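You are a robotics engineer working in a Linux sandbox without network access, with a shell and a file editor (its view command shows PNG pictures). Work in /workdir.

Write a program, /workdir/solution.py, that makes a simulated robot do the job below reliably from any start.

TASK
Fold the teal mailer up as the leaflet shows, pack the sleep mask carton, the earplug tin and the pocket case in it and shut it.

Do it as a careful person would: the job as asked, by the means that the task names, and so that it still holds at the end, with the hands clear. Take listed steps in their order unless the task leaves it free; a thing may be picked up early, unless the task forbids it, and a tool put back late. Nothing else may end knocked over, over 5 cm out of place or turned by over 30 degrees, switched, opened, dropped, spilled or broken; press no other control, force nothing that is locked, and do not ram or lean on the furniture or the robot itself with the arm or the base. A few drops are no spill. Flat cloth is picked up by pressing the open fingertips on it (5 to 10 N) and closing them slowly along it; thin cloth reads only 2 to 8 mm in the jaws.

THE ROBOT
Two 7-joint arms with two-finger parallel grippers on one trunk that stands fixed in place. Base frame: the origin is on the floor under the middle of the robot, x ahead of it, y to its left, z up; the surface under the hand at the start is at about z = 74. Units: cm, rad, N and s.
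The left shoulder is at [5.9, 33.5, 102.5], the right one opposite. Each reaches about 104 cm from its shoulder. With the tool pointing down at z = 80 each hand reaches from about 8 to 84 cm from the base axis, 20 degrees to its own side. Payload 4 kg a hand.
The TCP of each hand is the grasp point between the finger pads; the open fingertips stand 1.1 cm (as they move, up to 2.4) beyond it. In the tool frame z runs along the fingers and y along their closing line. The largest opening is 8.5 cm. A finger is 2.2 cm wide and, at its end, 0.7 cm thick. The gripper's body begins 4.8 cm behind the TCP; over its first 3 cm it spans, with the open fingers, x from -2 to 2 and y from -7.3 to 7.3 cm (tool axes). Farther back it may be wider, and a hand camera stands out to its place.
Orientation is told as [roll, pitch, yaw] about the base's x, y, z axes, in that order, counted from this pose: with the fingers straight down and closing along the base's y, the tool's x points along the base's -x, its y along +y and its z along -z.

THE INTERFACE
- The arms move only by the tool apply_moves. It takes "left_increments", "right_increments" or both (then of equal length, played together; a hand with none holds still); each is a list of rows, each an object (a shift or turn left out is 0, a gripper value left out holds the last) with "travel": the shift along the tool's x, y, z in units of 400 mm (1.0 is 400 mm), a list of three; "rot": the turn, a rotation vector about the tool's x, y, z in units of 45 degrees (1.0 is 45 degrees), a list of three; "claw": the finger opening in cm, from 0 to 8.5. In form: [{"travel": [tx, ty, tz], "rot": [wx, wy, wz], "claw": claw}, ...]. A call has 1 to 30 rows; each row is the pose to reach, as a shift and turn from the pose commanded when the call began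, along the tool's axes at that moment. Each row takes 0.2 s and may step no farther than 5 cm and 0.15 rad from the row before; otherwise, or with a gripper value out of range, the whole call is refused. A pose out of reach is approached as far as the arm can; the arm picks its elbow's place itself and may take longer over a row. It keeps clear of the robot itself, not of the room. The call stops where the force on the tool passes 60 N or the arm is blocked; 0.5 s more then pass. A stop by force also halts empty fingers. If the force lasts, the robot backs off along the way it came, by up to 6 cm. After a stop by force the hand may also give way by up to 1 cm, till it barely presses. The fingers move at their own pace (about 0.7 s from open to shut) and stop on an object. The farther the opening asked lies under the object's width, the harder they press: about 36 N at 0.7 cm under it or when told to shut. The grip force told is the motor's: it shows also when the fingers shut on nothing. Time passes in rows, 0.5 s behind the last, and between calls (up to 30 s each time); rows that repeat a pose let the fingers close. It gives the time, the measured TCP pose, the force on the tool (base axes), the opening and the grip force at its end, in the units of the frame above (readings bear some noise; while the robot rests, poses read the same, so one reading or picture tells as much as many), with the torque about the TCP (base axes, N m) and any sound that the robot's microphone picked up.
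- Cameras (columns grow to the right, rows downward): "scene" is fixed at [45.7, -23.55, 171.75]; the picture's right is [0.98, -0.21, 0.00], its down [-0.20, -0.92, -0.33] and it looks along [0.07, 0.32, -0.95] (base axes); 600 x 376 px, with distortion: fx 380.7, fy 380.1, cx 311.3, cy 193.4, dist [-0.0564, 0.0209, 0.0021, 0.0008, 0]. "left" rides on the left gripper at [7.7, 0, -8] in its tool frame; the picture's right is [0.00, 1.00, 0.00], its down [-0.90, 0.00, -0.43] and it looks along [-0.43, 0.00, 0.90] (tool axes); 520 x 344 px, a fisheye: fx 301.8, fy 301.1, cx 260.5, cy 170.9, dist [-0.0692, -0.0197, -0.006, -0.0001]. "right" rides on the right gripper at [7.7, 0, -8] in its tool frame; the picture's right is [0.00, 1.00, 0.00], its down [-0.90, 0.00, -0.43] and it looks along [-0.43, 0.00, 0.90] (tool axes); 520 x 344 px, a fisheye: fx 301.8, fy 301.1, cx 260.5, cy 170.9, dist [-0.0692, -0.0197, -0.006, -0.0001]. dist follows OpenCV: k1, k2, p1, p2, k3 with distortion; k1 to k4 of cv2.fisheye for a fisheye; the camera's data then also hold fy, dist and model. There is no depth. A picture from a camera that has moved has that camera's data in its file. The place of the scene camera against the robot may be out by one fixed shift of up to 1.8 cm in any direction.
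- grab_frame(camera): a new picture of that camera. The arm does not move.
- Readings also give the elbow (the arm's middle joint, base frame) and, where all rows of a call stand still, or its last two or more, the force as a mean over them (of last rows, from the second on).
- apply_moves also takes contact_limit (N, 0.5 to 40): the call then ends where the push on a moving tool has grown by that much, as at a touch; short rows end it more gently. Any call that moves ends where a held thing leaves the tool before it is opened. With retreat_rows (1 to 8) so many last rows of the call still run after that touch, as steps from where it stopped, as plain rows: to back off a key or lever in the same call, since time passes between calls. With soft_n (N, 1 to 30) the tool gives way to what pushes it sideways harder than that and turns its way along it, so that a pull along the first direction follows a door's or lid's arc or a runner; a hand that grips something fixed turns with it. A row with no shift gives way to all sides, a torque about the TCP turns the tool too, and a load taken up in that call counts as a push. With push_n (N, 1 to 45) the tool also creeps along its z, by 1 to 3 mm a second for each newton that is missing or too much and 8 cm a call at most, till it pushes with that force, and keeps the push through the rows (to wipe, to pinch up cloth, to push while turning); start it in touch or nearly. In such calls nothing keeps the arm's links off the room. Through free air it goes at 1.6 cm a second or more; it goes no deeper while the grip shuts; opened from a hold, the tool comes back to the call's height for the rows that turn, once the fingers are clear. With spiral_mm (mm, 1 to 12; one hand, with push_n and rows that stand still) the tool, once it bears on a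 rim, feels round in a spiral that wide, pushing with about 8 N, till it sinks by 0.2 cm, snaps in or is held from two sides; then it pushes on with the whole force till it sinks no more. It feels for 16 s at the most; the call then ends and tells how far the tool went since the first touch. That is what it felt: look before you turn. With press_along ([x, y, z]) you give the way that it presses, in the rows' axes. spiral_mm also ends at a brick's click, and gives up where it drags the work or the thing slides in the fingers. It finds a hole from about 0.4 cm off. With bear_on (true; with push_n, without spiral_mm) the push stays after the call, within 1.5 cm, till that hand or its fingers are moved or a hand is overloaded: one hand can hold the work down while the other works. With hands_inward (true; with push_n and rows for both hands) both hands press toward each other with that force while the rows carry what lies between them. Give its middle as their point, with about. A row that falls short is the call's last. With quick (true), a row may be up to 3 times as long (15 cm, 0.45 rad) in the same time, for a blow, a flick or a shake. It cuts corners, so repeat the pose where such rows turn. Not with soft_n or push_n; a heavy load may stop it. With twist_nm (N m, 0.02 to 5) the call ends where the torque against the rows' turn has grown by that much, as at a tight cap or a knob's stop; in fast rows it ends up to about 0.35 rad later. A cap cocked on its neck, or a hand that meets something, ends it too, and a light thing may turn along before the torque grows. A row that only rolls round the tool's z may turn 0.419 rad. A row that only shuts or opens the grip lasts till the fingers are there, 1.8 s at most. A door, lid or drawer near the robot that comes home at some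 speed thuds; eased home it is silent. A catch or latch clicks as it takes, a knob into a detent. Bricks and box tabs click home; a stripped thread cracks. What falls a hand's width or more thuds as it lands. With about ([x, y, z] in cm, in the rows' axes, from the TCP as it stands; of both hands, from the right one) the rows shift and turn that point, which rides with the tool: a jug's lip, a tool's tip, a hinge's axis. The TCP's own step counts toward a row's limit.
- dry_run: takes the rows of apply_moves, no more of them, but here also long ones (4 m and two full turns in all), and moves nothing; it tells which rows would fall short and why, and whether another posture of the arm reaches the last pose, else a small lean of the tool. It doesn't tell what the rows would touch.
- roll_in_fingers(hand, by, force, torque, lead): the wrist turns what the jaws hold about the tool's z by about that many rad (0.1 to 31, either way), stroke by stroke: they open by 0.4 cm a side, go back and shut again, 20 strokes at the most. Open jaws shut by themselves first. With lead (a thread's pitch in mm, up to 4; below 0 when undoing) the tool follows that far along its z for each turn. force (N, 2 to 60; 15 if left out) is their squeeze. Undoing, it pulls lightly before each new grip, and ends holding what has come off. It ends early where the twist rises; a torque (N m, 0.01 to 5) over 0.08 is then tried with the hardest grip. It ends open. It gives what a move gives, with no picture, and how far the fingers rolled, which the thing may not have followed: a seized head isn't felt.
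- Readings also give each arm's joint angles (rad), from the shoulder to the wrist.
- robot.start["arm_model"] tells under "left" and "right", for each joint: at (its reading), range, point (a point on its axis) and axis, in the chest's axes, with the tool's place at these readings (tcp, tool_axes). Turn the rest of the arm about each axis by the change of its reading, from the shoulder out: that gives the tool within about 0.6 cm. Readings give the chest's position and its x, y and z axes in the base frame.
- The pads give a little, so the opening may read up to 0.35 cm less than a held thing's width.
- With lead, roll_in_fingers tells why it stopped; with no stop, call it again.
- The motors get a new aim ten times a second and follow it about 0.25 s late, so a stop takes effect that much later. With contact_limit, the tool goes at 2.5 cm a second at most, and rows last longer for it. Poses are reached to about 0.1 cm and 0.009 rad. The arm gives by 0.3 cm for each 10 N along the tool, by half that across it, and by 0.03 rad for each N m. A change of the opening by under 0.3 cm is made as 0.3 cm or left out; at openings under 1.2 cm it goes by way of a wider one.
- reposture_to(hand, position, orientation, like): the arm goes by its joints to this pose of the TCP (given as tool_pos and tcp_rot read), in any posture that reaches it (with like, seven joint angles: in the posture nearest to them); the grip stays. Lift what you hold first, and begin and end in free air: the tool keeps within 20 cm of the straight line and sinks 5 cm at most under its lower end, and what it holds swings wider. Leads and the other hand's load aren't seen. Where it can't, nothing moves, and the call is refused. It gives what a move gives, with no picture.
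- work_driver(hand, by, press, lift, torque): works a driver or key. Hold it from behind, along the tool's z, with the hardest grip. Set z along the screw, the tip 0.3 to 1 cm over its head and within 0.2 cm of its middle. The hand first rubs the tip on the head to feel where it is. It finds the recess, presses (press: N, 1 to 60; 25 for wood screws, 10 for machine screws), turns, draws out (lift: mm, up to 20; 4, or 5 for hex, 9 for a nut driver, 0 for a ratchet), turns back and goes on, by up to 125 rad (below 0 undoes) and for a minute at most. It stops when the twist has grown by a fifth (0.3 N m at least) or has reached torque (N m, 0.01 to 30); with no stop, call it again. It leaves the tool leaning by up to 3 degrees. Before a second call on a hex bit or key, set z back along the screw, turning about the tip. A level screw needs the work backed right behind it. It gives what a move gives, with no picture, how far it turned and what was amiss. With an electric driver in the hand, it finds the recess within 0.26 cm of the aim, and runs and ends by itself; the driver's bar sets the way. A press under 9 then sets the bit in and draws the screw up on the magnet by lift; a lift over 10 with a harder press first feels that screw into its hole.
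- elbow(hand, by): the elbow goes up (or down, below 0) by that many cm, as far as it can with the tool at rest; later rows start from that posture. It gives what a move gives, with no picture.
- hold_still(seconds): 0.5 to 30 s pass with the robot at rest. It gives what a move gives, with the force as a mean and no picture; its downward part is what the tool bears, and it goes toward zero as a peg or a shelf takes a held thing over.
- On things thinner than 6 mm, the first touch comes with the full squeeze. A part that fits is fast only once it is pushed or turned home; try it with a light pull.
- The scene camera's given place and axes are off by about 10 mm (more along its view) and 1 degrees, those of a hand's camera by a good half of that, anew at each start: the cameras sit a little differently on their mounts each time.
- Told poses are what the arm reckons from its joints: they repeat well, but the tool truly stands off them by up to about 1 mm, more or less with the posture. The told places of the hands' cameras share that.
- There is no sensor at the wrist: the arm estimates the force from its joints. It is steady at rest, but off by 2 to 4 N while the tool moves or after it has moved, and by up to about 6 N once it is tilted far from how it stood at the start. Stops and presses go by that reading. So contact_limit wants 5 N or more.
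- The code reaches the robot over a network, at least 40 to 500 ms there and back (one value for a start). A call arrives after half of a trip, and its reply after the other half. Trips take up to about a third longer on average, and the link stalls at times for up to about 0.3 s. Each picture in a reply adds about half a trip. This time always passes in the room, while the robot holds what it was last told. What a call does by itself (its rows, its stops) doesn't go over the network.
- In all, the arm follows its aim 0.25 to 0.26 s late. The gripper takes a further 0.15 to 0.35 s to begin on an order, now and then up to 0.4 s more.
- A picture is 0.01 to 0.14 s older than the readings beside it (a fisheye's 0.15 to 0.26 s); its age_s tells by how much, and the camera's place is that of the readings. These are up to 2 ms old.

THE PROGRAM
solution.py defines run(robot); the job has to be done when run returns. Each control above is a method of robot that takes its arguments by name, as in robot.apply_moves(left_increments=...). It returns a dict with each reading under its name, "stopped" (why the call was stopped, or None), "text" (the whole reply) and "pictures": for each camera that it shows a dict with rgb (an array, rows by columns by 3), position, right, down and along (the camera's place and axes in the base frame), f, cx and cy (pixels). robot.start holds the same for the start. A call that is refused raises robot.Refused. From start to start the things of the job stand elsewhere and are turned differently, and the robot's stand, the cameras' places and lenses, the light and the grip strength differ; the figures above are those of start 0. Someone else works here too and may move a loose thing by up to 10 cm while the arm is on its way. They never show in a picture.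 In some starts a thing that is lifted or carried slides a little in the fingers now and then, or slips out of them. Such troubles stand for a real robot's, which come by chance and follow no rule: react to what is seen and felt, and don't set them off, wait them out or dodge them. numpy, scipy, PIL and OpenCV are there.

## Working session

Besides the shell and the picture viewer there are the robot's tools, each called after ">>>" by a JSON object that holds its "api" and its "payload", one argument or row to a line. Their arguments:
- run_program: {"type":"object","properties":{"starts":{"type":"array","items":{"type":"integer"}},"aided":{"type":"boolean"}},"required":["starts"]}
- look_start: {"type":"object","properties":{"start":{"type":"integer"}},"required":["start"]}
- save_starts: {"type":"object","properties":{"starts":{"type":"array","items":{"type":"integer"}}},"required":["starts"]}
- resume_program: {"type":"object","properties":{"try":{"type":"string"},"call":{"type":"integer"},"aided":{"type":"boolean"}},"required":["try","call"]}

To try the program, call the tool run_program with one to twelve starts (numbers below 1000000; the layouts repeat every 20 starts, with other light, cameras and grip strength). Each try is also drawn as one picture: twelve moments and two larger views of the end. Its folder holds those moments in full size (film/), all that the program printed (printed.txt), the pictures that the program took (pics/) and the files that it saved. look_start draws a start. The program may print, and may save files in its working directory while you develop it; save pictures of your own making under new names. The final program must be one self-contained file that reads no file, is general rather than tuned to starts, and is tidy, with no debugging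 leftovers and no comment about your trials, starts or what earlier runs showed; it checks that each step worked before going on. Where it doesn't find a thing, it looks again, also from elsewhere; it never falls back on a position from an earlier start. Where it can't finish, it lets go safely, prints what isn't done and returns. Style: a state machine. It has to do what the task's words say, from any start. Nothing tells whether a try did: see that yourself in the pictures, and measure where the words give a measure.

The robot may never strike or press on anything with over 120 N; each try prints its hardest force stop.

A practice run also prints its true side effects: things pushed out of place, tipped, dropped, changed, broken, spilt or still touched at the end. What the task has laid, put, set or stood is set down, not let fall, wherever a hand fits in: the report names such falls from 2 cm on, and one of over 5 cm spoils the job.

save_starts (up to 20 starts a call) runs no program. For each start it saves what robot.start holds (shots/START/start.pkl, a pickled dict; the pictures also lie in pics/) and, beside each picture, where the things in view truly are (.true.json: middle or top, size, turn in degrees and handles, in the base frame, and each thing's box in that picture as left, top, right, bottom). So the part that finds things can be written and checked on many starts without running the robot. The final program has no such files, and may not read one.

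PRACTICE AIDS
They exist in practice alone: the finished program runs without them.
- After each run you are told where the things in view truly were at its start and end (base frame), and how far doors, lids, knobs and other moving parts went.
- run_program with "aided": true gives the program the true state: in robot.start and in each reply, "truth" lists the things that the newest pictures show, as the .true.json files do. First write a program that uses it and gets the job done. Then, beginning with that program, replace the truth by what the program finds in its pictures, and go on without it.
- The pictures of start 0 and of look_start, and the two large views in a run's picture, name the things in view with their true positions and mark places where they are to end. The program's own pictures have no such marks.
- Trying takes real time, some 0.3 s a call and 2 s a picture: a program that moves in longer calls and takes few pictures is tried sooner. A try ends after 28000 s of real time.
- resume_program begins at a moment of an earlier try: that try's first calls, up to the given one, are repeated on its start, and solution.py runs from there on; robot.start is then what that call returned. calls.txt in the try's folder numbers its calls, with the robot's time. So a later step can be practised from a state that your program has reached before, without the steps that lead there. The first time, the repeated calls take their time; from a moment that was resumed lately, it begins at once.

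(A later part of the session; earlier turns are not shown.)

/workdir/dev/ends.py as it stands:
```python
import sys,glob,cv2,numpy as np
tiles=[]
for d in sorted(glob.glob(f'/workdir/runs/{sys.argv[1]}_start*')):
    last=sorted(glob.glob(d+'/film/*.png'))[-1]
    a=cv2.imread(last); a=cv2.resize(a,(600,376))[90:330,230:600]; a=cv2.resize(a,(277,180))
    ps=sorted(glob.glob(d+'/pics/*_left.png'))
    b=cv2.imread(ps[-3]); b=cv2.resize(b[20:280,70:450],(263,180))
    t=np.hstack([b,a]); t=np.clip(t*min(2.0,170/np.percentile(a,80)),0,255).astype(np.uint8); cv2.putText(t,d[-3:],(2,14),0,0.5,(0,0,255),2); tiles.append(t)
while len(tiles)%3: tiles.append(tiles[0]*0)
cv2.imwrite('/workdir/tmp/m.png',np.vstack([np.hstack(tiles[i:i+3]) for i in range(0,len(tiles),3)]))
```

>>> {"api": "run_program", "payload": {
  "starts": [228,229,230,231,232,233,234,235,236,237,238,239]
}}

```text
start 228: the program ran to its end; ended at 899 s after 389 calls; force stops 0; side effects: none; picture: runs/118_start228/film.png
truly, at the start (base frame, cm): teal mailer middle [37.2, 19.8, 74.1], turned -117.0 degrees; sleep mask carton middle [41.5, -17.2, 75.3], turned 111.0 degrees; teal mailer inside top [37.6, 19.7, 74.3], turned -117.0 degrees; earplug tin middle [48.6, -14.7, 75.3], turned 99.0 degrees; pocket case middle [55.1, -12.0, 75.3], turned 115.0 degrees; order tray middle [48.1, -14.9, 74.5], turned 109.0 degrees; teal mailer right lid wing middle [48.4, 3.0, 74.1], turned to 0.0 degrees (shut 90.0, open 0.0); teal mailer back wall middle [45.1, 15.9, 74.1], turned to -0.0 degrees (shut 90.0, open 0.0); teal mailer left back ear middle [49.9, 25.8, 74.1], turned to 0.0 degrees (shut 90.0, open 0.0); teal mailer left outer wall middle [42.6, 30.6, 74.1], turned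 to -0.0 degrees (shut 90.0, open 0.0); teal mailer front wall middle [29.4, 23.8, 74.1], turned to 0.0 degrees (shut 90.0, open 0.0); teal mailer left wall top middle [44.1, 33.7, 74.1], turned to 0.0 degrees (shut 90.0, open 0.0); teal mailer right back ear middle [40.0, 6.1, 74.1], turned to 0.0 degrees (shut 90.0, open 0.0); teal mailer lid middle [52.8, 12.0, 74.1], turned to -0.0 degrees (shut 90.0, open 0.0); teal mailer right outer wall middle [31.8, 9.1, 74.1], turned to -0.0 degrees (shut 90.0, open 0.0); teal mailer left front ear middle [34.4, 33.5, 74.1], turned to -0.0 degrees (shut 90.0, open 0.0)
truly, at the end (base frame, cm): order tray middle [48.1, -14.9, 74.5], turned 109.0 degrees; teal mailer left wall top middle [44.6, 18.6, 80.4], turned to 93.5 degrees (shut 90.0, open 0.0); teal mailer left outer wall middle [44.6, 19.0, 77.3], turned to 89.6 degrees (shut 90.0, open 0.0); teal mailer left lid wing middle [44.7, 17.9, 77.9], turned to 89.0 degrees (shut 90.0, open 0.0); teal mailer left inner wall middle [44.6, 18.3, 77.3], turned to 85.9 degrees (shut 90.0, open 0.0)
truly, parts that move: teal mailer right lid wing turns from 90 (shut) to 0 (open) degrees: 0 at the start, 0 to 165.5 on the way, 89 at the end; teal mailer back wall turns from 90 (shut) to 0 (open) degrees: -0 at the start, -0 to 147.7 on the way, 90.8 at the end; teal mailer left back ear turns from 90 (shut) to 0 (open) degrees: 0 at the start, -19.9 to 153.9 on the way, 89.5 at the end; teal mailer left outer wall turns from 90 (shut) to 0 (open) degrees: -0 at the start, -0 to 90.4 on the way, 89.6 at the end; teal mailer front wall turns from 90 (shut) to 0 (open) degrees: 0 at the start, 0 to 153.4 on the way, 89.6 at the end; teal mailer left wall top turns from 90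 (shut) to 0 (open) degrees: 0 at the start, -0.5 to 99.4 on the way, 93.5 at the end; teal mailer right back ear turns from 90 (shut) to 0 (open) degrees: 0 at the start, -19.9 to 149.8 on the way, 89.5 at the end; teal mailer lid turns from 90 (shut) to 0 (open) degrees: -0 at the start, -0 to 91.5 on the way, 91.5 at the end
The mailer is folded, packed and shut.

start 229: the program ran to its end; ended at 931 s after 422 calls; force stops 0; side effects: none; picture: runs/118_start229/film.png
truly, at the start (base frame, cm): teal mailer middle [40.2, 24.1, 74.1], turned -117.0 degrees; sleep mask carton middle [48.5, -7.1, 75.3], turned -11.0 degrees; teal mailer inside top [40.6, 23.9, 74.3], turned -117.0 degrees; earplug tin middle [46.8, -14.4, 75.3], turned -23.0 degrees; pocket case middle [45.6, -21.3, 75.3], turned -7.0 degrees; teal mailer back wall middle [48.1, 20.1, 74.1], turned to -0.0 degrees (shut 90.0, open 0.0); order tray middle [46.9, -13.9, 74.5], turned -13.0 degrees; teal mailer left back ear middle [52.9, 30.0, 74.1], turned to 0.0 degrees (shut 90.0, open 0.0); teal mailer lid middle [55.8, 16.2, 74.1], turned to -0.0 degrees (shut 90.0, open 0.0); teal mailer left outer wall middle [45.6, 34.8, 74.1], turned to -0.0 degrees (shut 90.0, open 0.0); teal mailer left lid wing middle [60.4, 25.2, 74.1], turned to 0.0 degrees (shut 90.0, open 0.0); teal mailer left wall top middle [47.2, 37.9, 74.1], turned to 0.0 degrees (shut 90.0, open 0.0); teal mailer right back ear middle [43.0, 10.4, 74.1], turned to 0.0 degrees (shut 90.0, open 0.0); teal mailer front wall middle [32.4, 28.1, 74.1], turned to 0.0 degrees (shut 90.0, open 0.0); teal mailer left inner wall middle [48.8, 41.0, 74.1], turned to 0.0 degrees (shut 90.0, open 0.0);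 teal mailer right lid wing middle [51.3, 7.3, 74.1], turned to 0.0 degrees (shut 90.0, open 0.0)
truly, at the end (base frame, cm): order tray middle [47.0, -14.1, 74.5], turned -14.0 degrees; teal mailer left wall top middle [44.6, 18.4, 80.4], turned to 92.9 degrees (shut 90.0, open 0.0); teal mailer left outer wall middle [44.6, 18.8, 77.3], turned to 89.6 degrees (shut 90.0, open 0.0); teal mailer left lid wing middle [44.8, 17.6, 78.1], turned to 90.4 degrees (shut 90.0, open 0.0); teal mailer left inner wall middle [44.6, 18.1, 77.3], turned to 86.4 degrees (shut 90.0, open 0.0); teal mailer right wall top middle [44.5, 1.4, 80.4], turned to 92.6 degrees (shut 90.0, open 0.0)
truly, parts that move: teal mailer back wall turns from 90 (shut) to 0 (open) degrees: -0 at the start, -0.1 to 147.1 on the way, 90 at the end; teal mailer left back ear turns from 90 (shut) to 0 (open) degrees: 0 at the start, -19 to 153.1 on the way, 89.5 at the end; teal mailer lid turns from 90 (shut) to 0 (open) degrees: -0 at the start, -0 to 90.3 on the way, 90.3 at the end; teal mailer left outer wall turns from 90 (shut) to 0 (open) degrees: -0 at the start, -0 to 90.4 on the way, 89.6 at the end; teal mailer left lid wing turns from 90 (shut) to 0 (open) degrees: 0 at the start, 0 to 171.3 on the way, 90.4 at the end; teal mailer left wall top turns from 90 (shut) to 0 (open) degrees: 0 at the start, -0.4 to 99.4 on the way, 92.9 at the end; teal mailer right back ear turns from 90 (shut) to 0 (open) degrees: 0 at the start, -19 to 151.1 on the way, 89.5 at the end; teal mailer front wall turns from 90 (shut) to 0 (open) degrees: 0 at the start, 0 to 152.4 on the way, 89.6 at the end
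The mailer is folded, packed and shut.

start 230: the program ran to its end; ended at 1141 s after 448 calls; force stops 0; side effects: none; picture: runs/118_start230/film.png
truly, at the start (base frame, cm): teal mailer middle [51.6, 23.6, 74.1], turned -55.0 degrees; sleep mask carton middle [54.3, -8.8, 75.3], turned -114.0 degrees; teal mailer inside top [52.0, 23.8, 74.3], turned -55.0 degrees; earplug tin middle [47.6, -5.6, 75.3], turned -126.0 degrees; pocket case middle [41.1, -2.9, 75.3], turned -110.0 degrees; order tray middle [48.0, -5.8, 74.5], turned -116.0 degrees; teal mailer left back ear middle [52.4, 37.6, 74.1], turned to 0.0 degrees (shut 90.0, open 0.0); teal mailer left outer wall middle [44.8, 33.4, 74.1], turned to -0.0 degrees (shut 90.0, open 0.0); teal mailer left wall top middle [42.8, 36.3, 74.1], turned to 0.0 degrees (shut 90.0, open 0.0); teal mailer back wall middle [58.9, 28.7, 74.1], turned to -0.0 degrees (shut 90.0, open 0.0); teal mailer left lid wing middle [60.2, 41.8, 74.1], turned to 0.0 degrees (shut 90.0, open 0.0); teal mailer left inner wall middle [40.8, 39.1, 74.1], turned to 0.0 degrees (shut 90.0, open 0.0); teal mailer lid middle [65.9, 33.6, 74.1], turned to -0.0 degrees (shut 90.0, open 0.0); teal mailer left front ear middle [38.2, 27.6, 74.1], turned to -0.0 degrees (shut 90.0, open 0.0); teal mailer right front ear middle [50.8, 9.6, 74.1], turned to -0.0 degrees (shut 90.0, open 0.0); teal mailer right inner wall middle [62.5, 8.1, 74.1], turned to 0.0 degrees (shut 90.0, open 0.0)
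truly, at the end (base frame, cm): teal mailer left wall top middle [46.6, 23.1, 80.4], turned to 93.2 degrees (shut 90.0, open 0.0); teal mailer left outer wall middle [46.6, 23.5, 77.3], turned to 89.6 degrees (shut 90.0, open 0.0); teal mailer left lid wing middle [46.7, 22.4, 77.9], turned to 89.0 degrees (shut 90.0, open 0.0); teal mailer left inner wall middle [46.6, 22.8, 77.3], turned to 86.2 degrees (shut 90.0, open 0.0); teal mailer lid middle [46.9, 14.6, 80.2], turned to 91.4 degrees (shut 90.0, open 0.0); order tray middle [48.0, -5.8, 74.5], turned -116.0 degrees; teal mailer front wall middle [41.2, 14.4, 77.3], turned to 89.4 degrees (shut 90.0, open 0.0); teal mailer tuck flap middle [41.5, 14.5, 77.2], turned to 88.2 degrees (shut 90.0, open 0.0); teal mailer back wall middle [52.5, 14.8, 77.3], turned to 91.0 degrees (shut 90.0, open 0.0)
truly, parts that move: teal mailer left back ear turns from 90 (shut) to 0 (open) degrees: 0 at the start, -15.2 to 155.4 on the way, 89.5 at the end; teal mailer left outer wall turns from 90 (shut) to 0 (open) degrees: -0 at the start, -0 to 90.4 on the way, 89.6 at the end; teal mailer left wall top turns from 90 (shut) to 0 (open) degrees: 0 at the start, -0.4 to 99.5 on the way, 93.2 at the end; teal mailer back wall turns from 90 (shut) to 0 (open) degrees: -0 at the start, -0 to 145.8 on the way, 91 at the end; teal mailer left lid wing turns from 90 (shut) to 0 (open) degrees: 0 at the start, 0 to 170.8 on the way, 89 at the end; teal mailer left inner wall turns from 90 (shut) to 0 (open) degrees: 0 at the start, -0.3 to 98.8 on the way, 86.2 at the end; teal mailer lid turns from 90 (shut) to 0 (open) degrees: -0 at the start, -0.1 to 91.4 on the way, 91.4 at the end; teal mailer left front ear turns from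 90 (shut) to 0 (open) degrees: -0 at the start, -55.1 to 154.4 on the way, 89.5 at the end
raise back wall: the blank slipped out of the jaws
The mailer is folded, packed and shut.

start 231: the program ran to its end; ended at 898 s after 386 calls; force stops 0; side effects: none; picture: runs/118_start231/film.png
truly, at the start (base frame, cm): teal mailer middle [48.5, 13.8, 74.1], turned -94.0 degrees; sleep mask carton middle [53.1, -23.8, 75.3], turned 148.0 degrees; teal mailer inside top [48.9, 13.8, 74.3], turned -94.0 degrees; earplug tin middle [57.2, -17.5, 75.3], turned 136.0 degrees; pocket case middle [60.8, -11.5, 75.3], turned 152.0 degrees; teal mailer back wall middle [57.3, 13.2, 74.1], turned to -0.0 degrees (shut 90.0, open 0.0); teal mailer left back ear middle [57.9, 24.2, 74.1], turned to 0.0 degrees (shut 90.0, open 0.0); teal mailer left outer wall middle [49.4, 25.8, 74.1], turned to -0.0 degrees (shut 90.0, open 0.0); teal mailer front wall middle [39.7, 14.5, 74.1], turned to 0.0 degrees (shut 90.0, open 0.0); teal mailer right back ear middle [56.3, 2.2, 74.1], turned to 0.0 degrees (shut 90.0, open 0.0); teal mailer right outer wall middle [47.6, 1.9, 74.1], turned to -0.0 degrees (shut 90.0, open 0.0); teal mailer lid middle [65.9, 12.5, 74.1], turned to -0.0 degrees (shut 90.0, open 0.0); teal mailer left wall top middle [49.6, 29.3, 74.1], turned to 0.0 degrees (shut 90.0, open 0.0); teal mailer left front ear middle [40.6, 25.4, 74.1], turned to -0.0 degrees (shut 90.0, open 0.0); teal mailer left lid wing middle [66.6, 22.5, 74.1], turned to 0.0 degrees (shut 90.0, open 0.0); teal mailer right wall top middle [47.3, -1.6, 74.1], turned to 0.0 degrees (shut 90.0, open 0.0)
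truly, at the end (base frame, cm): order tray middle [57.0, -17.9, 74.5], turned 146.0 degrees; teal mailer left wall top middle [46.1, 18.3, 80.4], turned to 93.1 degrees (shut 90.0, open 0.0); teal mailer left outer wall middle [46.1, 18.7, 77.3], turned to 89.6 degrees (shut 90.0, open 0.0); teal mailer left lid wing middle [46.3, 17.6, 77.9], turned to 89.1 degrees (shut 90.0, open 0.0); teal mailer left inner wall middle [46.1, 18.0, 77.3], turned to 86.2 degrees (shut 90.0, open 0.0); teal mailer right wall top middle [46.4, 1.3, 80.4], turned to 93.5 degrees (shut 90.0, open 0.0)
truly, parts that move: teal mailer back wall turns from 90 (shut) to 0 (open) degrees: -0 at the start, -0 to 147 on the way, 91 at the end; teal mailer left back ear turns from 90 (shut) to 0 (open) degrees: 0 at the start, -18.6 to 153.9 on the way, 89.5 at the end; teal mailer left outer wall turns from 90 (shut) to 0 (open) degrees: -0 at the start, -0 to 90.4 on the way, 89.6 at the end; teal mailer front wall turns from 90 (shut) to 0 (open) degrees: 0 at the start, 0 to 154.4 on the way, 89.4 at the end; teal mailer right back ear turns from 90 (shut) to 0 (open) degrees: 0 at the start, -18.6 to 149 on the way, 89.5 at the end; teal mailer right outer wall turns from 90 (shut) to 0 (open) degrees: -0 at the start, -1.1 to 90.7 on the way, 89.6 at the end; teal mailer lid turns from 90 (shut) to 0 (open) degrees: -0 at the start, -0.1 to 91.4 on the way, 91.4 at the end; teal mailer left wall top turns from 90 (shut) to 0 (open) degrees: 0 at the start, -0.4 to 99.2 on the way, 93.1 at the end
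The mailer is folded, packed and shut.

start 232: the program ran to its end; ended at 933 s after 415 calls; force stops 0; side effects: none; picture: runs/118_start232/film.png
truly, at the start (base frame, cm): teal mailer middle [39.8, 23.8, 74.1], turned -118.0 degrees; sleep mask carton middle [63.2, -11.2, 75.3], turned -94.0 degrees; teal mailer inside top [40.1, 23.7, 74.3], turned -118.0 degrees; earplug tin middle [55.7, -10.4, 75.3], turned -106.0 degrees; pocket case middle [48.7, -10.0, 75.3], turned -90.0 degrees; teal mailer back wall middle [47.6, 19.7, 74.1], turned to -0.0 degrees (shut 90.0, open 0.0); teal mailer left back ear middle [52.6, 29.5, 74.1], turned to 0.0 degrees (shut 90.0, open 0.0); order tray middle [56.2, -10.5, 74.5], turned -96.0 degrees; teal mailer left outer wall middle [45.4, 34.5, 74.1], turned to -0.0 degrees (shut 90.0, open 0.0); teal mailer lid middle [55.2, 15.7, 74.1], turned to -0.0 degrees (shut 90.0, open 0.0); teal mailer left lid wing middle [59.9, 24.6, 74.1], turned to 0.0 degrees (shut 90.0, open 0.0); teal mailer left wall top middle [47.0, 37.5, 74.1], turned to 0.0 degrees (shut 90.0, open 0.0); teal mailer right back ear middle [42.3, 10.1, 74.1], turned to 0.0 degrees (shut 90.0, open 0.0); teal mailer left inner wall middle [48.6, 40.6, 74.1], turned to 0.0 degrees (shut 90.0, open 0.0); teal mailer front wall middle [32.0, 27.9, 74.1], turned to 0.0 degrees (shut 90.0, open 0.0); teal mailer left front ear middle [37.2, 37.6, 74.1], turned to -0.0 degrees (shut 90.0, open 0.0)
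truly, at the end (base frame, cm): teal mailer left wall top middle [44.8, 18.5, 80.4], turned to 93.0 degrees (shut 90.0, open 0.0); teal mailer left outer wall middle [44.8, 18.8, 77.3], turned to 89.6 degrees (shut 90.0, open 0.0); teal mailer left lid wing middle [44.9, 17.7, 77.9], turned to 89.0 degrees (shut 90.0, open 0.0); teal mailer left inner wall middle [44.8, 18.1, 77.3], turned to 86.3 degrees (shut 90.0, open 0.0); order tray middle [56.2, -10.5, 74.5], turned -96.0 degrees
truly, parts that move: teal mailer back wall turns from 90 (shut) to 0 (open) degrees: -0 at the start, -0.1 to 147.4 on the way, 90.9 at the end; teal mailer left back ear turns from 90 (shut) to 0 (open) degrees: 0 at the start, -19.3 to 154.6 on the way, 89.5 at the end; teal mailer left outer wall turns from 90 (shut) to 0 (open) degrees: -0 at the start, -0 to 90.4 on the way, 89.6 at the end; teal mailer lid turns from 90 (shut) to 0 (open) degrees: -0 at the start, -0.4 to 91.5 on the way, 91.5 at the end; teal mailer left lid wing turns from 90 (shut) to 0 (open) degrees: 0 at the start, 0 to 171.9 on the way, 89 at the end; teal mailer left wall top turns from 90 (shut) to 0 (open) degrees: 0 at the start, -0.5 to 99.2 on the way, 93 at the end; teal mailer right back ear turns from 90 (shut) to 0 (open) degrees: 0 at the start, -19.3 to 151.8 on the way, 89.5 at the end; teal mailer left inner wall turns from 90 (shut) to 0 (open) degrees: 0 at the start, 0 to 110.9 on the way, 86.3 at the end
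The mailer is folded, packed and shut.

start 233: the program ran to its end; ended at 959 s after 420 calls; force stops 0; side effects: none; picture: runs/118_start233/film.png
truly, at the start (base frame, cm): teal mailer middle [44.3, 32.7, 74.1], turned -88.0 degrees; sleep mask carton middle [38.2, -14.4, 75.3], turned 110.0 degrees; teal mailer inside top [44.7, 32.7, 74.3], turned -88.0 degrees; earplug tin middle [45.4, -12.2, 75.3], turned 98.0 degrees; pocket case middle [51.9, -9.6, 75.3], turned 114.0 degrees; order tray middle [44.9, -12.3, 74.5], turned 108.0 degrees; teal mailer back wall middle [53.1, 33.1, 74.1], turned to -0.0 degrees (shut 90.0, open 0.0); teal mailer right outer wall middle [44.7, 20.7, 74.1], turned to -0.0 degrees (shut 90.0, open 0.0); teal mailer right back ear middle [53.4, 22.1, 74.1], turned to 0.0 degrees (shut 90.0, open 0.0); teal mailer front wall middle [35.5, 32.4, 74.1], turned to 0.0 degrees (shut 90.0, open 0.0); teal mailer right wall top middle [44.9, 17.3, 74.1], turned to 0.0 degrees (shut 90.0, open 0.0); teal mailer right front ear middle [36.0, 21.4, 74.1], turned to -0.0 degrees (shut 90.0, open 0.0); teal mailer right inner wall middle [45.0, 13.8, 74.1], turned to 0.0 degrees (shut 90.0, open 0.0); teal mailer left outer wall middle [43.8, 44.7, 74.1], turned to -0.0 degrees (shut 90.0, open 0.0); teal mailer left back ear middle [52.5, 44.1, 74.1], turned to 0.0 degrees (shut 90.0, open 0.0); teal mailer lid middle [61.7, 33.4, 74.1], turned to -0.0 degrees (shut 90.0, open 0.0)
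truly, at the end (base frame, cm): order tray middle [44.9, -12.3, 74.5], turned 108.0 degrees; teal mailer left wall top middle [44.7, 18.3, 80.4], turned to 93.2 degrees (shut 90.0, open 0.0); teal mailer left outer wall middle [44.7, 18.7, 77.3], turned to 89.6 degrees (shut 90.0, open 0.0); teal mailer left lid wing middle [44.8, 17.5, 77.9], turned to 89.0 degrees (shut 90.0, open 0.0); teal mailer left inner wall middle [44.7, 17.9, 77.3], turned to 86.1 degrees (shut 90.0, open 0.0); teal mailer right wall top middle [45.0, 1.3, 80.4], turned to 92.2 degrees (shut 90.0, open 0.0)
truly, parts that move: teal mailer back wall turns from 90 (shut) to 0 (open) degrees: -0 at the start, -0 to 147.2 on the way, 90.8 at the end; teal mailer right outer wall turns from 90 (shut) to 0 (open) degrees: -0 at the start, -0.3 to 90.8 on the way, 89.6 at the end; teal mailer right back ear turns from 90 (shut) to 0 (open) degrees: 0 at the start, -19 to 150.8 on the way, 89.5 at the end; teal mailer front wall turns from 90 (shut) to 0 (open) degrees: 0 at the start, -0.1 to 155.8 on the way, 89.6 at the end; teal mailer right wall top turns from 90 (shut) to 0 (open) degrees: 0 at the start, 0 to 99.1 on the way, 92.2 at the end; teal mailer right front ear turns from 90 (shut) to 0 (open) degrees: -0 at the start, -61.5 to 172 on the way, 89.6 at the end; teal mailer right inner wall turns from 90 (shut) to 0 (open) degrees: 0 at the start, 0 to 109.7 on the way, 87.1 at the end; teal mailer left outer wall turns from 90 (shut) to 0 (open) degrees: -0 at the start, -0 to 90.4 on the way, 89.6 at the end
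The mailer is folded, packed and shut.

start 234: the program ran to its end; ended at 885 s after 404 calls; force stops 0; side effects: none; picture: runs/118_start234/film.png
truly, at the start (base frame, cm): teal mailer middle [49.6, 9.8, 74.1], turned -48.0 degrees; sleep mask carton middle [49.9, -24.5, 75.3], turned 64.0 degrees; teal mailer inside top [49.9, 10.0, 74.3], turned -48.0 degrees; earplug tin middle [56.5, -28.0, 75.3], turned 52.0 degrees; pocket case middle [62.9, -31.0, 75.3], turned 68.0 degrees; teal mailer front wall middle [43.1, 3.9, 74.1], turned to 0.0 degrees (shut 90.0, open 0.0); order tray middle [56.1, -27.8, 74.5], turned 62.0 degrees; teal mailer left front ear middle [35.8, 12.1, 74.1], turned to -0.0 degrees (shut 90.0, open 0.0); teal mailer left outer wall middle [41.6, 18.7, 74.1], turned to -0.0 degrees (shut 90.0, open 0.0); teal mailer back wall middle [56.2, 15.7, 74.1], turned to -0.0 degrees (shut 90.0, open 0.0); teal mailer left wall top middle [39.3, 21.3, 74.1], turned to 0.0 degrees (shut 90.0, open 0.0); teal mailer left back ear middle [48.7, 23.7, 74.1], turned to 0.0 degrees (shut 90.0, open 0.0); teal mailer right front ear middle [50.6, -4.2, 74.1], turned to -0.0 degrees (shut 90.0, open 0.0); teal mailer right outer wall middle [57.7, 0.9, 74.1], turned to -0.0 degrees (shut 90.0, open 0.0); teal mailer left inner wall middle [37.0, 23.8, 74.1], turned to 0.0 degrees (shut 90.0, open 0.0); teal mailer right back ear middle [63.4, 7.4, 74.1], turned to 0.0 degrees (shut 90.0, open 0.0)
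truly, at the end (base frame, cm): order tray middle [56.1, -27.8, 74.5], turned 62.0 degrees; teal mailer left wall top middle [46.6, 18.3, 80.4], turned to 94.5 degrees (shut 90.0, open 0.0); teal mailer left outer wall middle [46.7, 18.7, 77.3], turned to 89.6 degrees (shut 90.0, open 0.0); teal mailer left lid wing middle [46.8, 17.6, 78.0], turned to 88.3 degrees (shut 90.0, open 0.0)
truly, parts that move: teal mailer front wall turns from 90 (shut) to 0 (open) degrees: 0 at the start, -0.1 to 153.2 on the way, 89.6 at the end; teal mailer left front ear turns from 90 (shut) to 0 (open) degrees: -0 at the start, -52.7 to 156.1 on the way, 89.5 at the end; teal mailer left outer wall turns from 90 (shut) to 0 (open) degrees: -0 at the start, -0 to 90.4 on the way, 89.6 at the end; teal mailer back wall turns from 90 (shut) to 0 (open) degrees: -0 at the start, -0 to 146.9 on the way, 90.5 at the end; teal mailer left wall top turns from 90 (shut) to 0 (open) degrees: 0 at the start, -0.4 to 99.5 on the way, 94.5 at the end; teal mailer left back ear turns from 90 (shut) to 0 (open) degrees: 0 at the start, -18.4 to 153.7 on the way, 89.5 at the end; teal mailer right front ear turns from 90 (shut) to 0 (open) degrees: -0 at the start, -52.7 to 167.1 on the way, 89.5 at the end; teal mailer right outer wall turns from 90 (shut) to 0 (open) degrees: -0 at the start, -1 to 90.7 on the way, 89.6 at the end
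The mailer is folded, packed and shut.

start 235: the program ran to its end; ended at 1142 s after 563 calls; force stops 0; side effects: none; picture: runs/118_start235/film.png
truly, at the start (base frame, cm): teal mailer middle [38.7, 20.5, 74.1], turned -118.0 degrees; sleep mask carton middle [65.1, -4.3, 75.3], turned -62.0 degrees; teal mailer inside top [39.1, 20.3, 74.3], turned -118.0 degrees; earplug tin middle [58.4, -7.5, 75.3], turned -74.0 degrees; pocket case middle [52.3, -10.9, 75.3], turned -58.0 degrees; teal mailer left back ear middle [51.5, 26.2, 74.1], turned to 0.0 degrees (shut 90.0, open 0.0); teal mailer left outer wall middle [44.3, 31.1, 74.1], turned to -0.0 degrees (shut 90.0, open 0.0); teal mailer left wall top middle [45.9, 34.2, 74.1], turned to 0.0 degrees (shut 90.0, open 0.0); teal mailer back wall middle [46.5, 16.4, 74.1], turned to -0.0 degrees (shut 90.0, open 0.0); teal mailer left inner wall middle [47.5, 37.2, 74.1], turned to 0.0 degrees (shut 90.0, open 0.0); teal mailer left lid wing middle [58.9, 21.2, 74.1], turned to 0.0 degrees (shut 90.0, open 0.0); teal mailer left front ear middle [36.2, 34.2, 74.1], turned to -0.0 degrees (shut 90.0, open 0.0); teal mailer lid middle [54.2, 12.4, 74.1], turned to -0.0 degrees (shut 90.0, open 0.0); teal mailer front wall middle [31.0, 24.6, 74.1], turned to 0.0 degrees (shut 90.0, open 0.0); order tray middle [58.8, -7.3, 74.5], turned -64.0 degrees; teal mailer right lid wing middle [49.6, 3.5, 74.1], turned to 0.0 degrees (shut 90.0, open 0.0)
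truly, at the end (base frame, cm): teal mailer left wall top middle [45.0, 18.4, 80.4], turned to 93.0 degrees (shut 90.0, open 0.0); teal mailer left outer wall middle [45.0, 18.7, 77.3], turned to 89.6 degrees (shut 90.0, open 0.0); teal mailer left lid wing middle [45.1, 17.6, 78.0], turned to 89.0 degrees (shut 90.0, open 0.0); order tray middle [58.8, -7.3, 74.5], turned -64.0 degrees; teal mailer right wall top middle [45.0, 1.4, 80.4], turned to 93.5 degrees (shut 90.0, open 0.0)
truly, parts that move: teal mailer left back ear turns from 90 (shut) to 0 (open) degrees: 0 at the start, -18.8 to 155.2 on the way, 89.5 at the end; teal mailer left outer wall turns from 90 (shut) to 0 (open) degrees: -0 at the start, -0 to 90.4 on the way, 89.6 at the end; teal mailer left wall top turns from 90 (shut) to 0 (open) degrees: 0 at the start, -0.5 to 99.4 on the way, 93 at the end; teal mailer back wall turns from 90 (shut) to 0 (open) degrees: -0 at the start, -0.1 to 147.2 on the way, 90.9 at the end; teal mailer left inner wall turns from 90 (shut) to 0 (open) degrees: 0 at the start, 0 to 99.5 on the way, 86.3 at the end; teal mailer left lid wing turns from 90 (shut) to 0 (open) degrees: 0 at the start, 0 to 172 on the way, 89 at the end; teal mailer left front ear turns from 90 (shut) to 0 (open) degrees: -0 at the start, -63.3 to 154.3 on the way, 89.5 at the end; teal mailer lid turns from 90 (shut) to 0 (open) degrees: -0 at the start, -1.4 to 90.6 on the way, 90.6 at the end
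pack (carton): the carton is not in the jaws
pack (carton): the mailer does not look as expected
The mailer is folded, packed and shut.

start 236: the program ran to its end; ended at 874 s after 398 calls; force stops 0; side effects: none; picture: runs/118_start236/film.png
truly, at the start (base frame, cm): teal mailer middle [39.5, 10.4, 74.1], turned -46.0 degrees; sleep mask carton middle [45.2, -20.4, 75.3], turned -115.0 degrees; teal mailer inside top [39.8, 10.7, 74.3], turned -46.0 degrees; earplug tin middle [38.5, -17.0, 75.3], turned -127.0 degrees; pocket case middle [32.1, -14.1, 75.3], turned -111.0 degrees; teal mailer lid middle [52.1, 22.5, 74.1], turned to -0.0 degrees (shut 90.0, open 0.0); teal mailer back wall middle [45.9, 16.5, 74.1], turned to -0.0 degrees (shut 90.0, open 0.0); teal mailer left lid wing middle [45.2, 29.7, 74.1], turned to 0.0 degrees (shut 90.0, open 0.0); teal mailer right lid wing middle [59.1, 15.3, 74.1], turned to 0.0 degrees (shut 90.0, open 0.0); teal mailer tuck flap middle [58.1, 28.2, 74.1], turned to -0.0 degrees (shut 90.0, open 0.0); teal mailer left back ear middle [38.2, 24.3, 74.1], turned to 0.0 degrees (shut 90.0, open 0.0); teal mailer right back ear middle [53.4, 8.5, 74.1], turned to 0.0 degrees (shut 90.0, open 0.0); order tray middle [38.9, -17.2, 74.5], turned -117.0 degrees; teal mailer left outer wall middle [31.2, 19.1, 74.1], turned to -0.0 degrees (shut 90.0, open 0.0); teal mailer right outer wall middle [47.8, 1.7, 74.1], turned to -0.0 degrees (shut 90.0, open 0.0); teal mailer right front ear middle [40.9, -3.5, 74.1], turned to -0.0 degrees (shut 90.0, open 0.0)
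truly, at the end (base frame, cm): order tray middle [38.9, -17.3, 74.5], turned -117.0 degrees; teal mailer left wall top middle [45.5, 18.2, 80.4], turned to 94.4 degrees (shut 90.0, open 0.0); teal mailer left outer wall middle [45.5, 18.6, 77.3], turned to 89.6 degrees (shut 90.0, open 0.0); teal mailer left lid wing middle [45.6, 17.5, 77.9], turned to 89.0 degrees (shut 90.0, open 0.0); teal mailer right wall top middle [45.4, 1.2, 80.4], turned to 92.9 degrees (shut 90.0, open 0.0)
truly, parts that move: teal mailer lid turns from 90 (shut) to 0 (open) degrees: -0 at the start, -0.1 to 91.5 on the way, 91.5 at the end; teal mailer back wall turns from 90 (shut) to 0 (open) degrees: -0 at the start, -0 to 147.5 on the way, 90.4 at the end; teal mailer left lid wing turns from 90 (shut) to 0 (open) degrees: 0 at the start, 0 to 165.9 on the way, 89 at the end; teal mailer right lid wing turns from 90 (shut) to 0 (open) degrees: 0 at the start, 0 to 164.4 on the way, 89 at the end; teal mailer tuck flap turns from 90 (shut) to 0 (open) degrees: -0 at the start, -0.3 to 110.2 on the way, 88.1 at the end; teal mailer left back ear turns from 90 (shut) to 0 (open) degrees: 0 at the start, -19.5 to 153 on the way, 89.5 at the end; teal mailer right back ear turns from 90 (shut) to 0 (open) degrees: 0 at the start, -19.5 to 152.7 on the way, 89.5 at the end; teal mailer left outer wall turns from 90 (shut) to 0 (open) degrees: -0 at the start, -0 to 90.4 on the way, 89.6 at the end
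The mailer is folded, packed and shut.

start 237: the program ran to its end; ended at 1031 s after 420 calls; force stops 0; side effects: none; picture: runs/118_start237/film.png
truly, at the start (base frame, cm): teal mailer middle [44.0, 22.2, 74.1], turned -112.0 degrees; sleep mask carton middle [45.9, -11.6, 75.3], turned 106.0 degrees; teal mailer inside top [44.3, 22.0, 74.3], turned -112.0 degrees; earplug tin middle [53.2, -9.8, 75.3], turned 94.0 degrees; pocket case middle [59.9, -7.7, 75.3], turned 110.0 degrees; order tray middle [52.7, -9.9, 74.5], turned 104.0 degrees; teal mailer left outer wall middle [48.4, 33.3, 74.1], turned to -0.0 degrees (shut 90.0, open 0.0); teal mailer left wall top middle [49.7, 36.6, 74.1], turned to 0.0 degrees (shut 90.0, open 0.0); teal mailer left back ear middle [56.1, 29.2, 74.1], turned to 0.0 degrees (shut 90.0, open 0.0); teal mailer left front ear middle [40.0, 35.6, 74.1], turned to -0.0 degrees (shut 90.0, open 0.0); teal mailer back wall middle [52.2, 18.9, 74.1], turned to -0.0 degrees (shut 90.0, open 0.0); teal mailer front wall middle [35.8, 25.4, 74.1], turned to 0.0 degrees (shut 90.0, open 0.0); teal mailer left inner wall middle [51.0, 39.7, 74.1], turned to 0.0 degrees (shut 90.0, open 0.0); teal mailer right lid wing middle [56.5, 6.4, 74.1], turned to 0.0 degrees (shut 90.0, open 0.0); teal mailer left lid wing middle [63.9, 25.0, 74.1], turned to 0.0 degrees (shut 90.0, open 0.0); teal mailer lid middle [60.2, 15.7, 74.1], turned to -0.0 degrees (shut 90.0, open 0.0)
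truly, at the end (base frame, cm): teal mailer left wall top middle [45.3, 18.4, 80.4], turned to 92.7 degrees (shut 90.0, open 0.0); teal mailer left outer wall middle [45.3, 18.7, 77.3], turned to 89.6 degrees (shut 90.0, open 0.0); teal mailer left inner wall middle [45.3, 18.0, 77.3], turned to 86.6 degrees (shut 90.0, open 0.0); order tray middle [52.7, -9.9, 74.5], turned 104.0 degrees; teal mailer left lid wing middle [45.4, 17.6, 77.9], turned to 90.9 degrees (shut 90.0, open 0.0); teal mailer right wall top middle [45.4, 1.4, 80.4], turned to 92.5 degrees (shut 90.0, open 0.0)
truly, parts that move: teal mailer left outer wall turns from 90 (shut) to 0 (open) degrees: -0 at the start, -0 to 90.4 on the way, 89.6 at the end; teal mailer left wall top turns from 90 (shut) to 0 (open) degrees: 0 at the start, -0.4 to 99.4 on the way, 92.7 at the end; teal mailer left back ear turns from 90 (shut) to 0 (open) degrees: 0 at the start, -19.6 to 155.1 on the way, 89.5 at the end; teal mailer left front ear turns from 90 (shut) to 0 (open) degrees: -0 at the start, -59.4 to 153.9 on the way, 89.6 at the end; teal mailer back wall turns from 90 (shut) to 0 (open) degrees: -0 at the start, -0 to 147.4 on the way, 90.9 at the end; teal mailer front wall turns from 90 (shut) to 0 (open) degrees: 0 at the start, 0 to 155.1 on the way, 89.5 at the end; teal mailer left inner wall turns from 90 (shut) to 0 (open) degrees: 0 at the start, 0 to 109.6 on the way, 86.6 at the end; teal mailer right lid wing turns from 90 (shut) to 0 (open) degrees: 0 at the start, 0 to 161.5 on the way, 89 at the end
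The mailer is folded, packed and shut.

start 238: the program ran to its end; ended at 986 s after 424 calls; force stops 0; side effects: none; picture: runs/118_start238/film.png
truly, at the start (base frame, cm): teal mailer middle [36.7, 18.7, 74.1], turned -115.0 degrees; sleep mask carton middle [45.7, -18.6, 75.3], turned 102.0 degrees; teal mailer inside top [37.1, 18.5, 74.3], turned -115.0 degrees; earplug tin middle [53.1, -17.3, 75.3], turned 90.0 degrees; pocket case middle [59.9, -15.6, 75.3], turned 106.0 degrees; teal mailer left back ear middle [49.3, 24.9, 74.1], turned to 0.0 degrees (shut 90.0, open 0.0); teal mailer left lid wing middle [56.8, 20.3, 74.1], turned to 0.0 degrees (shut 90.0, open 0.0); teal mailer back wall middle [44.7, 14.9, 74.1], turned to -0.0 degrees (shut 90.0, open 0.0); teal mailer lid middle [52.5, 11.2, 74.1], turned to -0.0 degrees (shut 90.0, open 0.0); teal mailer left outer wall middle [41.9, 29.6, 74.1], turned to -0.0 degrees (shut 90.0, open 0.0); teal mailer left wall top middle [43.4, 32.7, 74.1], turned to 0.0 degrees (shut 90.0, open 0.0); teal mailer tuck flap middle [59.9, 7.7, 74.1], turned to -0.0 degrees (shut 90.0, open 0.0); teal mailer left inner wall middle [44.8, 35.8, 74.1], turned to 0.0 degrees (shut 90.0, open 0.0); teal mailer right lid wing middle [48.2, 2.2, 74.1], turned to 0.0 degrees (shut 90.0, open 0.0); teal mailer right back ear middle [39.8, 5.1, 74.1], turned to 0.0 degrees (shut 90.0, open 0.0); order tray middle [52.6, -17.4, 74.5], turned 100.0 degrees
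truly, at the end (base frame, cm): order tray middle [52.6, -17.4, 74.5], turned 100.0 degrees; teal mailer left wall top middle [44.4, 18.5, 80.4], turned to 93.2 degrees (shut 90.0, open 0.0); teal mailer left outer wall middle [44.4, 18.8, 77.3], turned to 89.6 degrees (shut 90.0, open 0.0); teal mailer left lid wing middle [44.5, 17.7, 78.0], turned to 89.0 degrees (shut 90.0, open 0.0); teal mailer left inner wall middle [44.4, 18.1, 77.3], turned to 86.2 degrees (shut 90.0, open 0.0); teal mailer right wall top middle [44.5, 1.4, 80.4], turned to 92.7 degrees (shut 90.0, open 0.0)
truly, parts that move: teal mailer left back ear turns from 90 (shut) to 0 (open) degrees: 0 at the start, -20.2 to 154.9 on the way, 89.5 at the end; teal mailer left lid wing turns from 90 (shut) to 0 (open) degrees: 0 at the start, 0 to 172 on the way, 89 at the end; teal mailer back wall turns from 90 (shut) to 0 (open) degrees: -0 at the start, -0 to 147.8 on the way, 90.1 at the end; teal mailer lid turns from 90 (shut) to 0 (open) degrees: -0 at the start, -0.1 to 91.2 on the way, 91.1 at the end; teal mailer left outer wall turns from 90 (shut) to 0 (open) degrees: -0 at the start, -0 to 90.4 on the way, 89.6 at the end; teal mailer left wall top turns from 90 (shut) to 0 (open) degrees: 0 at the start, -0.5 to 99.4 on the way, 93.2 at the end; teal mailer tuck flap turns from 90 (shut) to 0 (open) degrees: -0 at the start, -0.6 to 113.8 on the way, 88.4 at the end; teal mailer left inner wall turns from 90 (shut) to 0 (open) degrees: 0 at the start, 0 to 99 on the way, 86.2 at the end
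pack (tin): the tin is not in the jaws
The mailer is folded, packed and shut.

start 239: the program ran to its end; ended at 870 s after 394 calls; force stops 0; side effects: none; picture: runs/118_start239/film.png
truly, at the start (base frame, cm): teal mailer middle [42.0, 17.9, 74.1], turned -117.0 degrees; sleep mask carton middle [52.5, -22.4, 75.3], turned -110.0 degrees; teal mailer inside top [42.4, 17.7, 74.3], turned -117.0 degrees; earplug tin middle [45.5, -19.6, 75.3], turned -122.0 degrees; pocket case middle [38.9, -17.4, 75.3], turned -106.0 degrees; order tray middle [46.0, -19.8, 74.5], turned -112.0 degrees; teal mailer right lid wing middle [53.1, 1.1, 74.1], turned to 0.0 degrees (shut 90.0, open 0.0); teal mailer back wall middle [49.9, 14.0, 74.1], turned to -0.0 degrees (shut 90.0, open 0.0); teal mailer right back ear middle [44.8, 4.2, 74.1], turned to 0.0 degrees (shut 90.0, open 0.0); teal mailer right outer wall middle [36.6, 7.2, 74.1], turned to -0.0 degrees (shut 90.0, open 0.0); teal mailer front wall middle [34.2, 21.9, 74.1], turned to 0.0 degrees (shut 90.0, open 0.0); teal mailer right wall top middle [35.0, 4.1, 74.1], turned to 0.0 degrees (shut 90.0, open 0.0); teal mailer left outer wall middle [47.4, 28.6, 74.1], turned to -0.0 degrees (shut 90.0, open 0.0); teal mailer left back ear middle [54.7, 23.8, 74.1], turned to 0.0 degrees (shut 90.0, open 0.0); teal mailer right front ear middle [29.3, 12.0, 74.1], turned to -0.0 degrees (shut 90.0, open 0.0); teal mailer lid middle [57.6, 10.1, 74.1], turned to -0.0 degrees (shut 90.0, open 0.0)
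truly, at the end (base frame, cm): order tray middle [46.0, -19.8, 74.5], turned -112.0 degrees; teal mailer left wall top middle [44.2, 18.2, 80.4], turned to 93.2 degrees (shut 90.0, open 0.0); teal mailer left outer wall middle [44.2, 18.5, 77.3], turned to 89.6 degrees (shut 90.0, open 0.0); teal mailer left lid wing middle [44.4, 17.4, 77.9], turned to 89.0 degrees (shut 90.0, open 0.0); teal mailer left inner wall middle [44.3, 17.8, 77.3], turned to 86.2 degrees (shut 90.0, open 0.0); teal mailer right wall top middle [44.7, 1.2, 80.4], turned to 93.1 degrees (shut 90.0, open 0.0)
truly, parts that move: teal mailer right lid wing turns from 90 (shut) to 0 (open) degrees: 0 at the start, 0 to 172 on the way, 89 at the end; teal mailer back wall turns from 90 (shut) to 0 (open) degrees: -0 at the start, -0 to 146.8 on the way, 90.8 at the end; teal mailer right back ear turns from 90 (shut) to 0 (open) degrees: 0 at the start, -17.8 to 149.7 on the way, 89.5 at the end; teal mailer right outer wall turns from 90 (shut) to 0 (open) degrees: -0 at the start, -0.1 to 90.7 on the way, 89.6 at the end; teal mailer front wall turns from 90 (shut) to 0 (open) degrees: 0 at the start, 0 to 155.2 on the way, 89.6 at the end; teal mailer right wall top turns from 90 (shut) to 0 (open) degrees: 0 at the start, 0 to 99 on the way, 93.1 at the end; teal mailer left outer wall turns from 90 (shut) to 0 (open) degrees: -0 at the start, -0 to 90.4 on the way, 89.6 at the end; teal mailer left back ear turns from 90 (shut) to 0 (open) degrees: 0 at the start, -17.8 to 152.9 on the way, 89.5 at the end
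The mailer is folded, packed and shut.
```

```bash
cd /workdir && python3 dev/ends.py 118 && cat > dev/inside.py <<'E'
import sys,glob,cv2,numpy as np,os
# the last two-hand looks before the wings are folded: contents of the box, and the shut box
tiles=[]
for d in sorted(glob.glob(f'/workdir/runs/{sys.argv[1]}_start*')):
    L=sorted(glob.glob(d+'/pics/*_left.png'))
    row=[]
    for f in (L[-3],L[-1]):
        b=cv2.imread(f); b=np.clip((b/np.percentile(b,90))**0.7*215,0,255).astype('u1'); row.append(cv2.resize(b[40:250,130:400],None,fx=0.95,fy=0.95))
    t=np.hstack(row); cv2.putText(t,d[-3:],(2,14),0,0.5,(0,0,255),2); tiles.append(t)
while len(tiles)%3: tiles.append(tiles[0]*0)
cv2.imwrite('/workdir/tmp/m2.png',np.vstack([np.hstack(tiles[i:i+3]) for i in range(0,len(tiles),3)]))
E
python3 dev/inside.py 118
```

```text
(no output)
```

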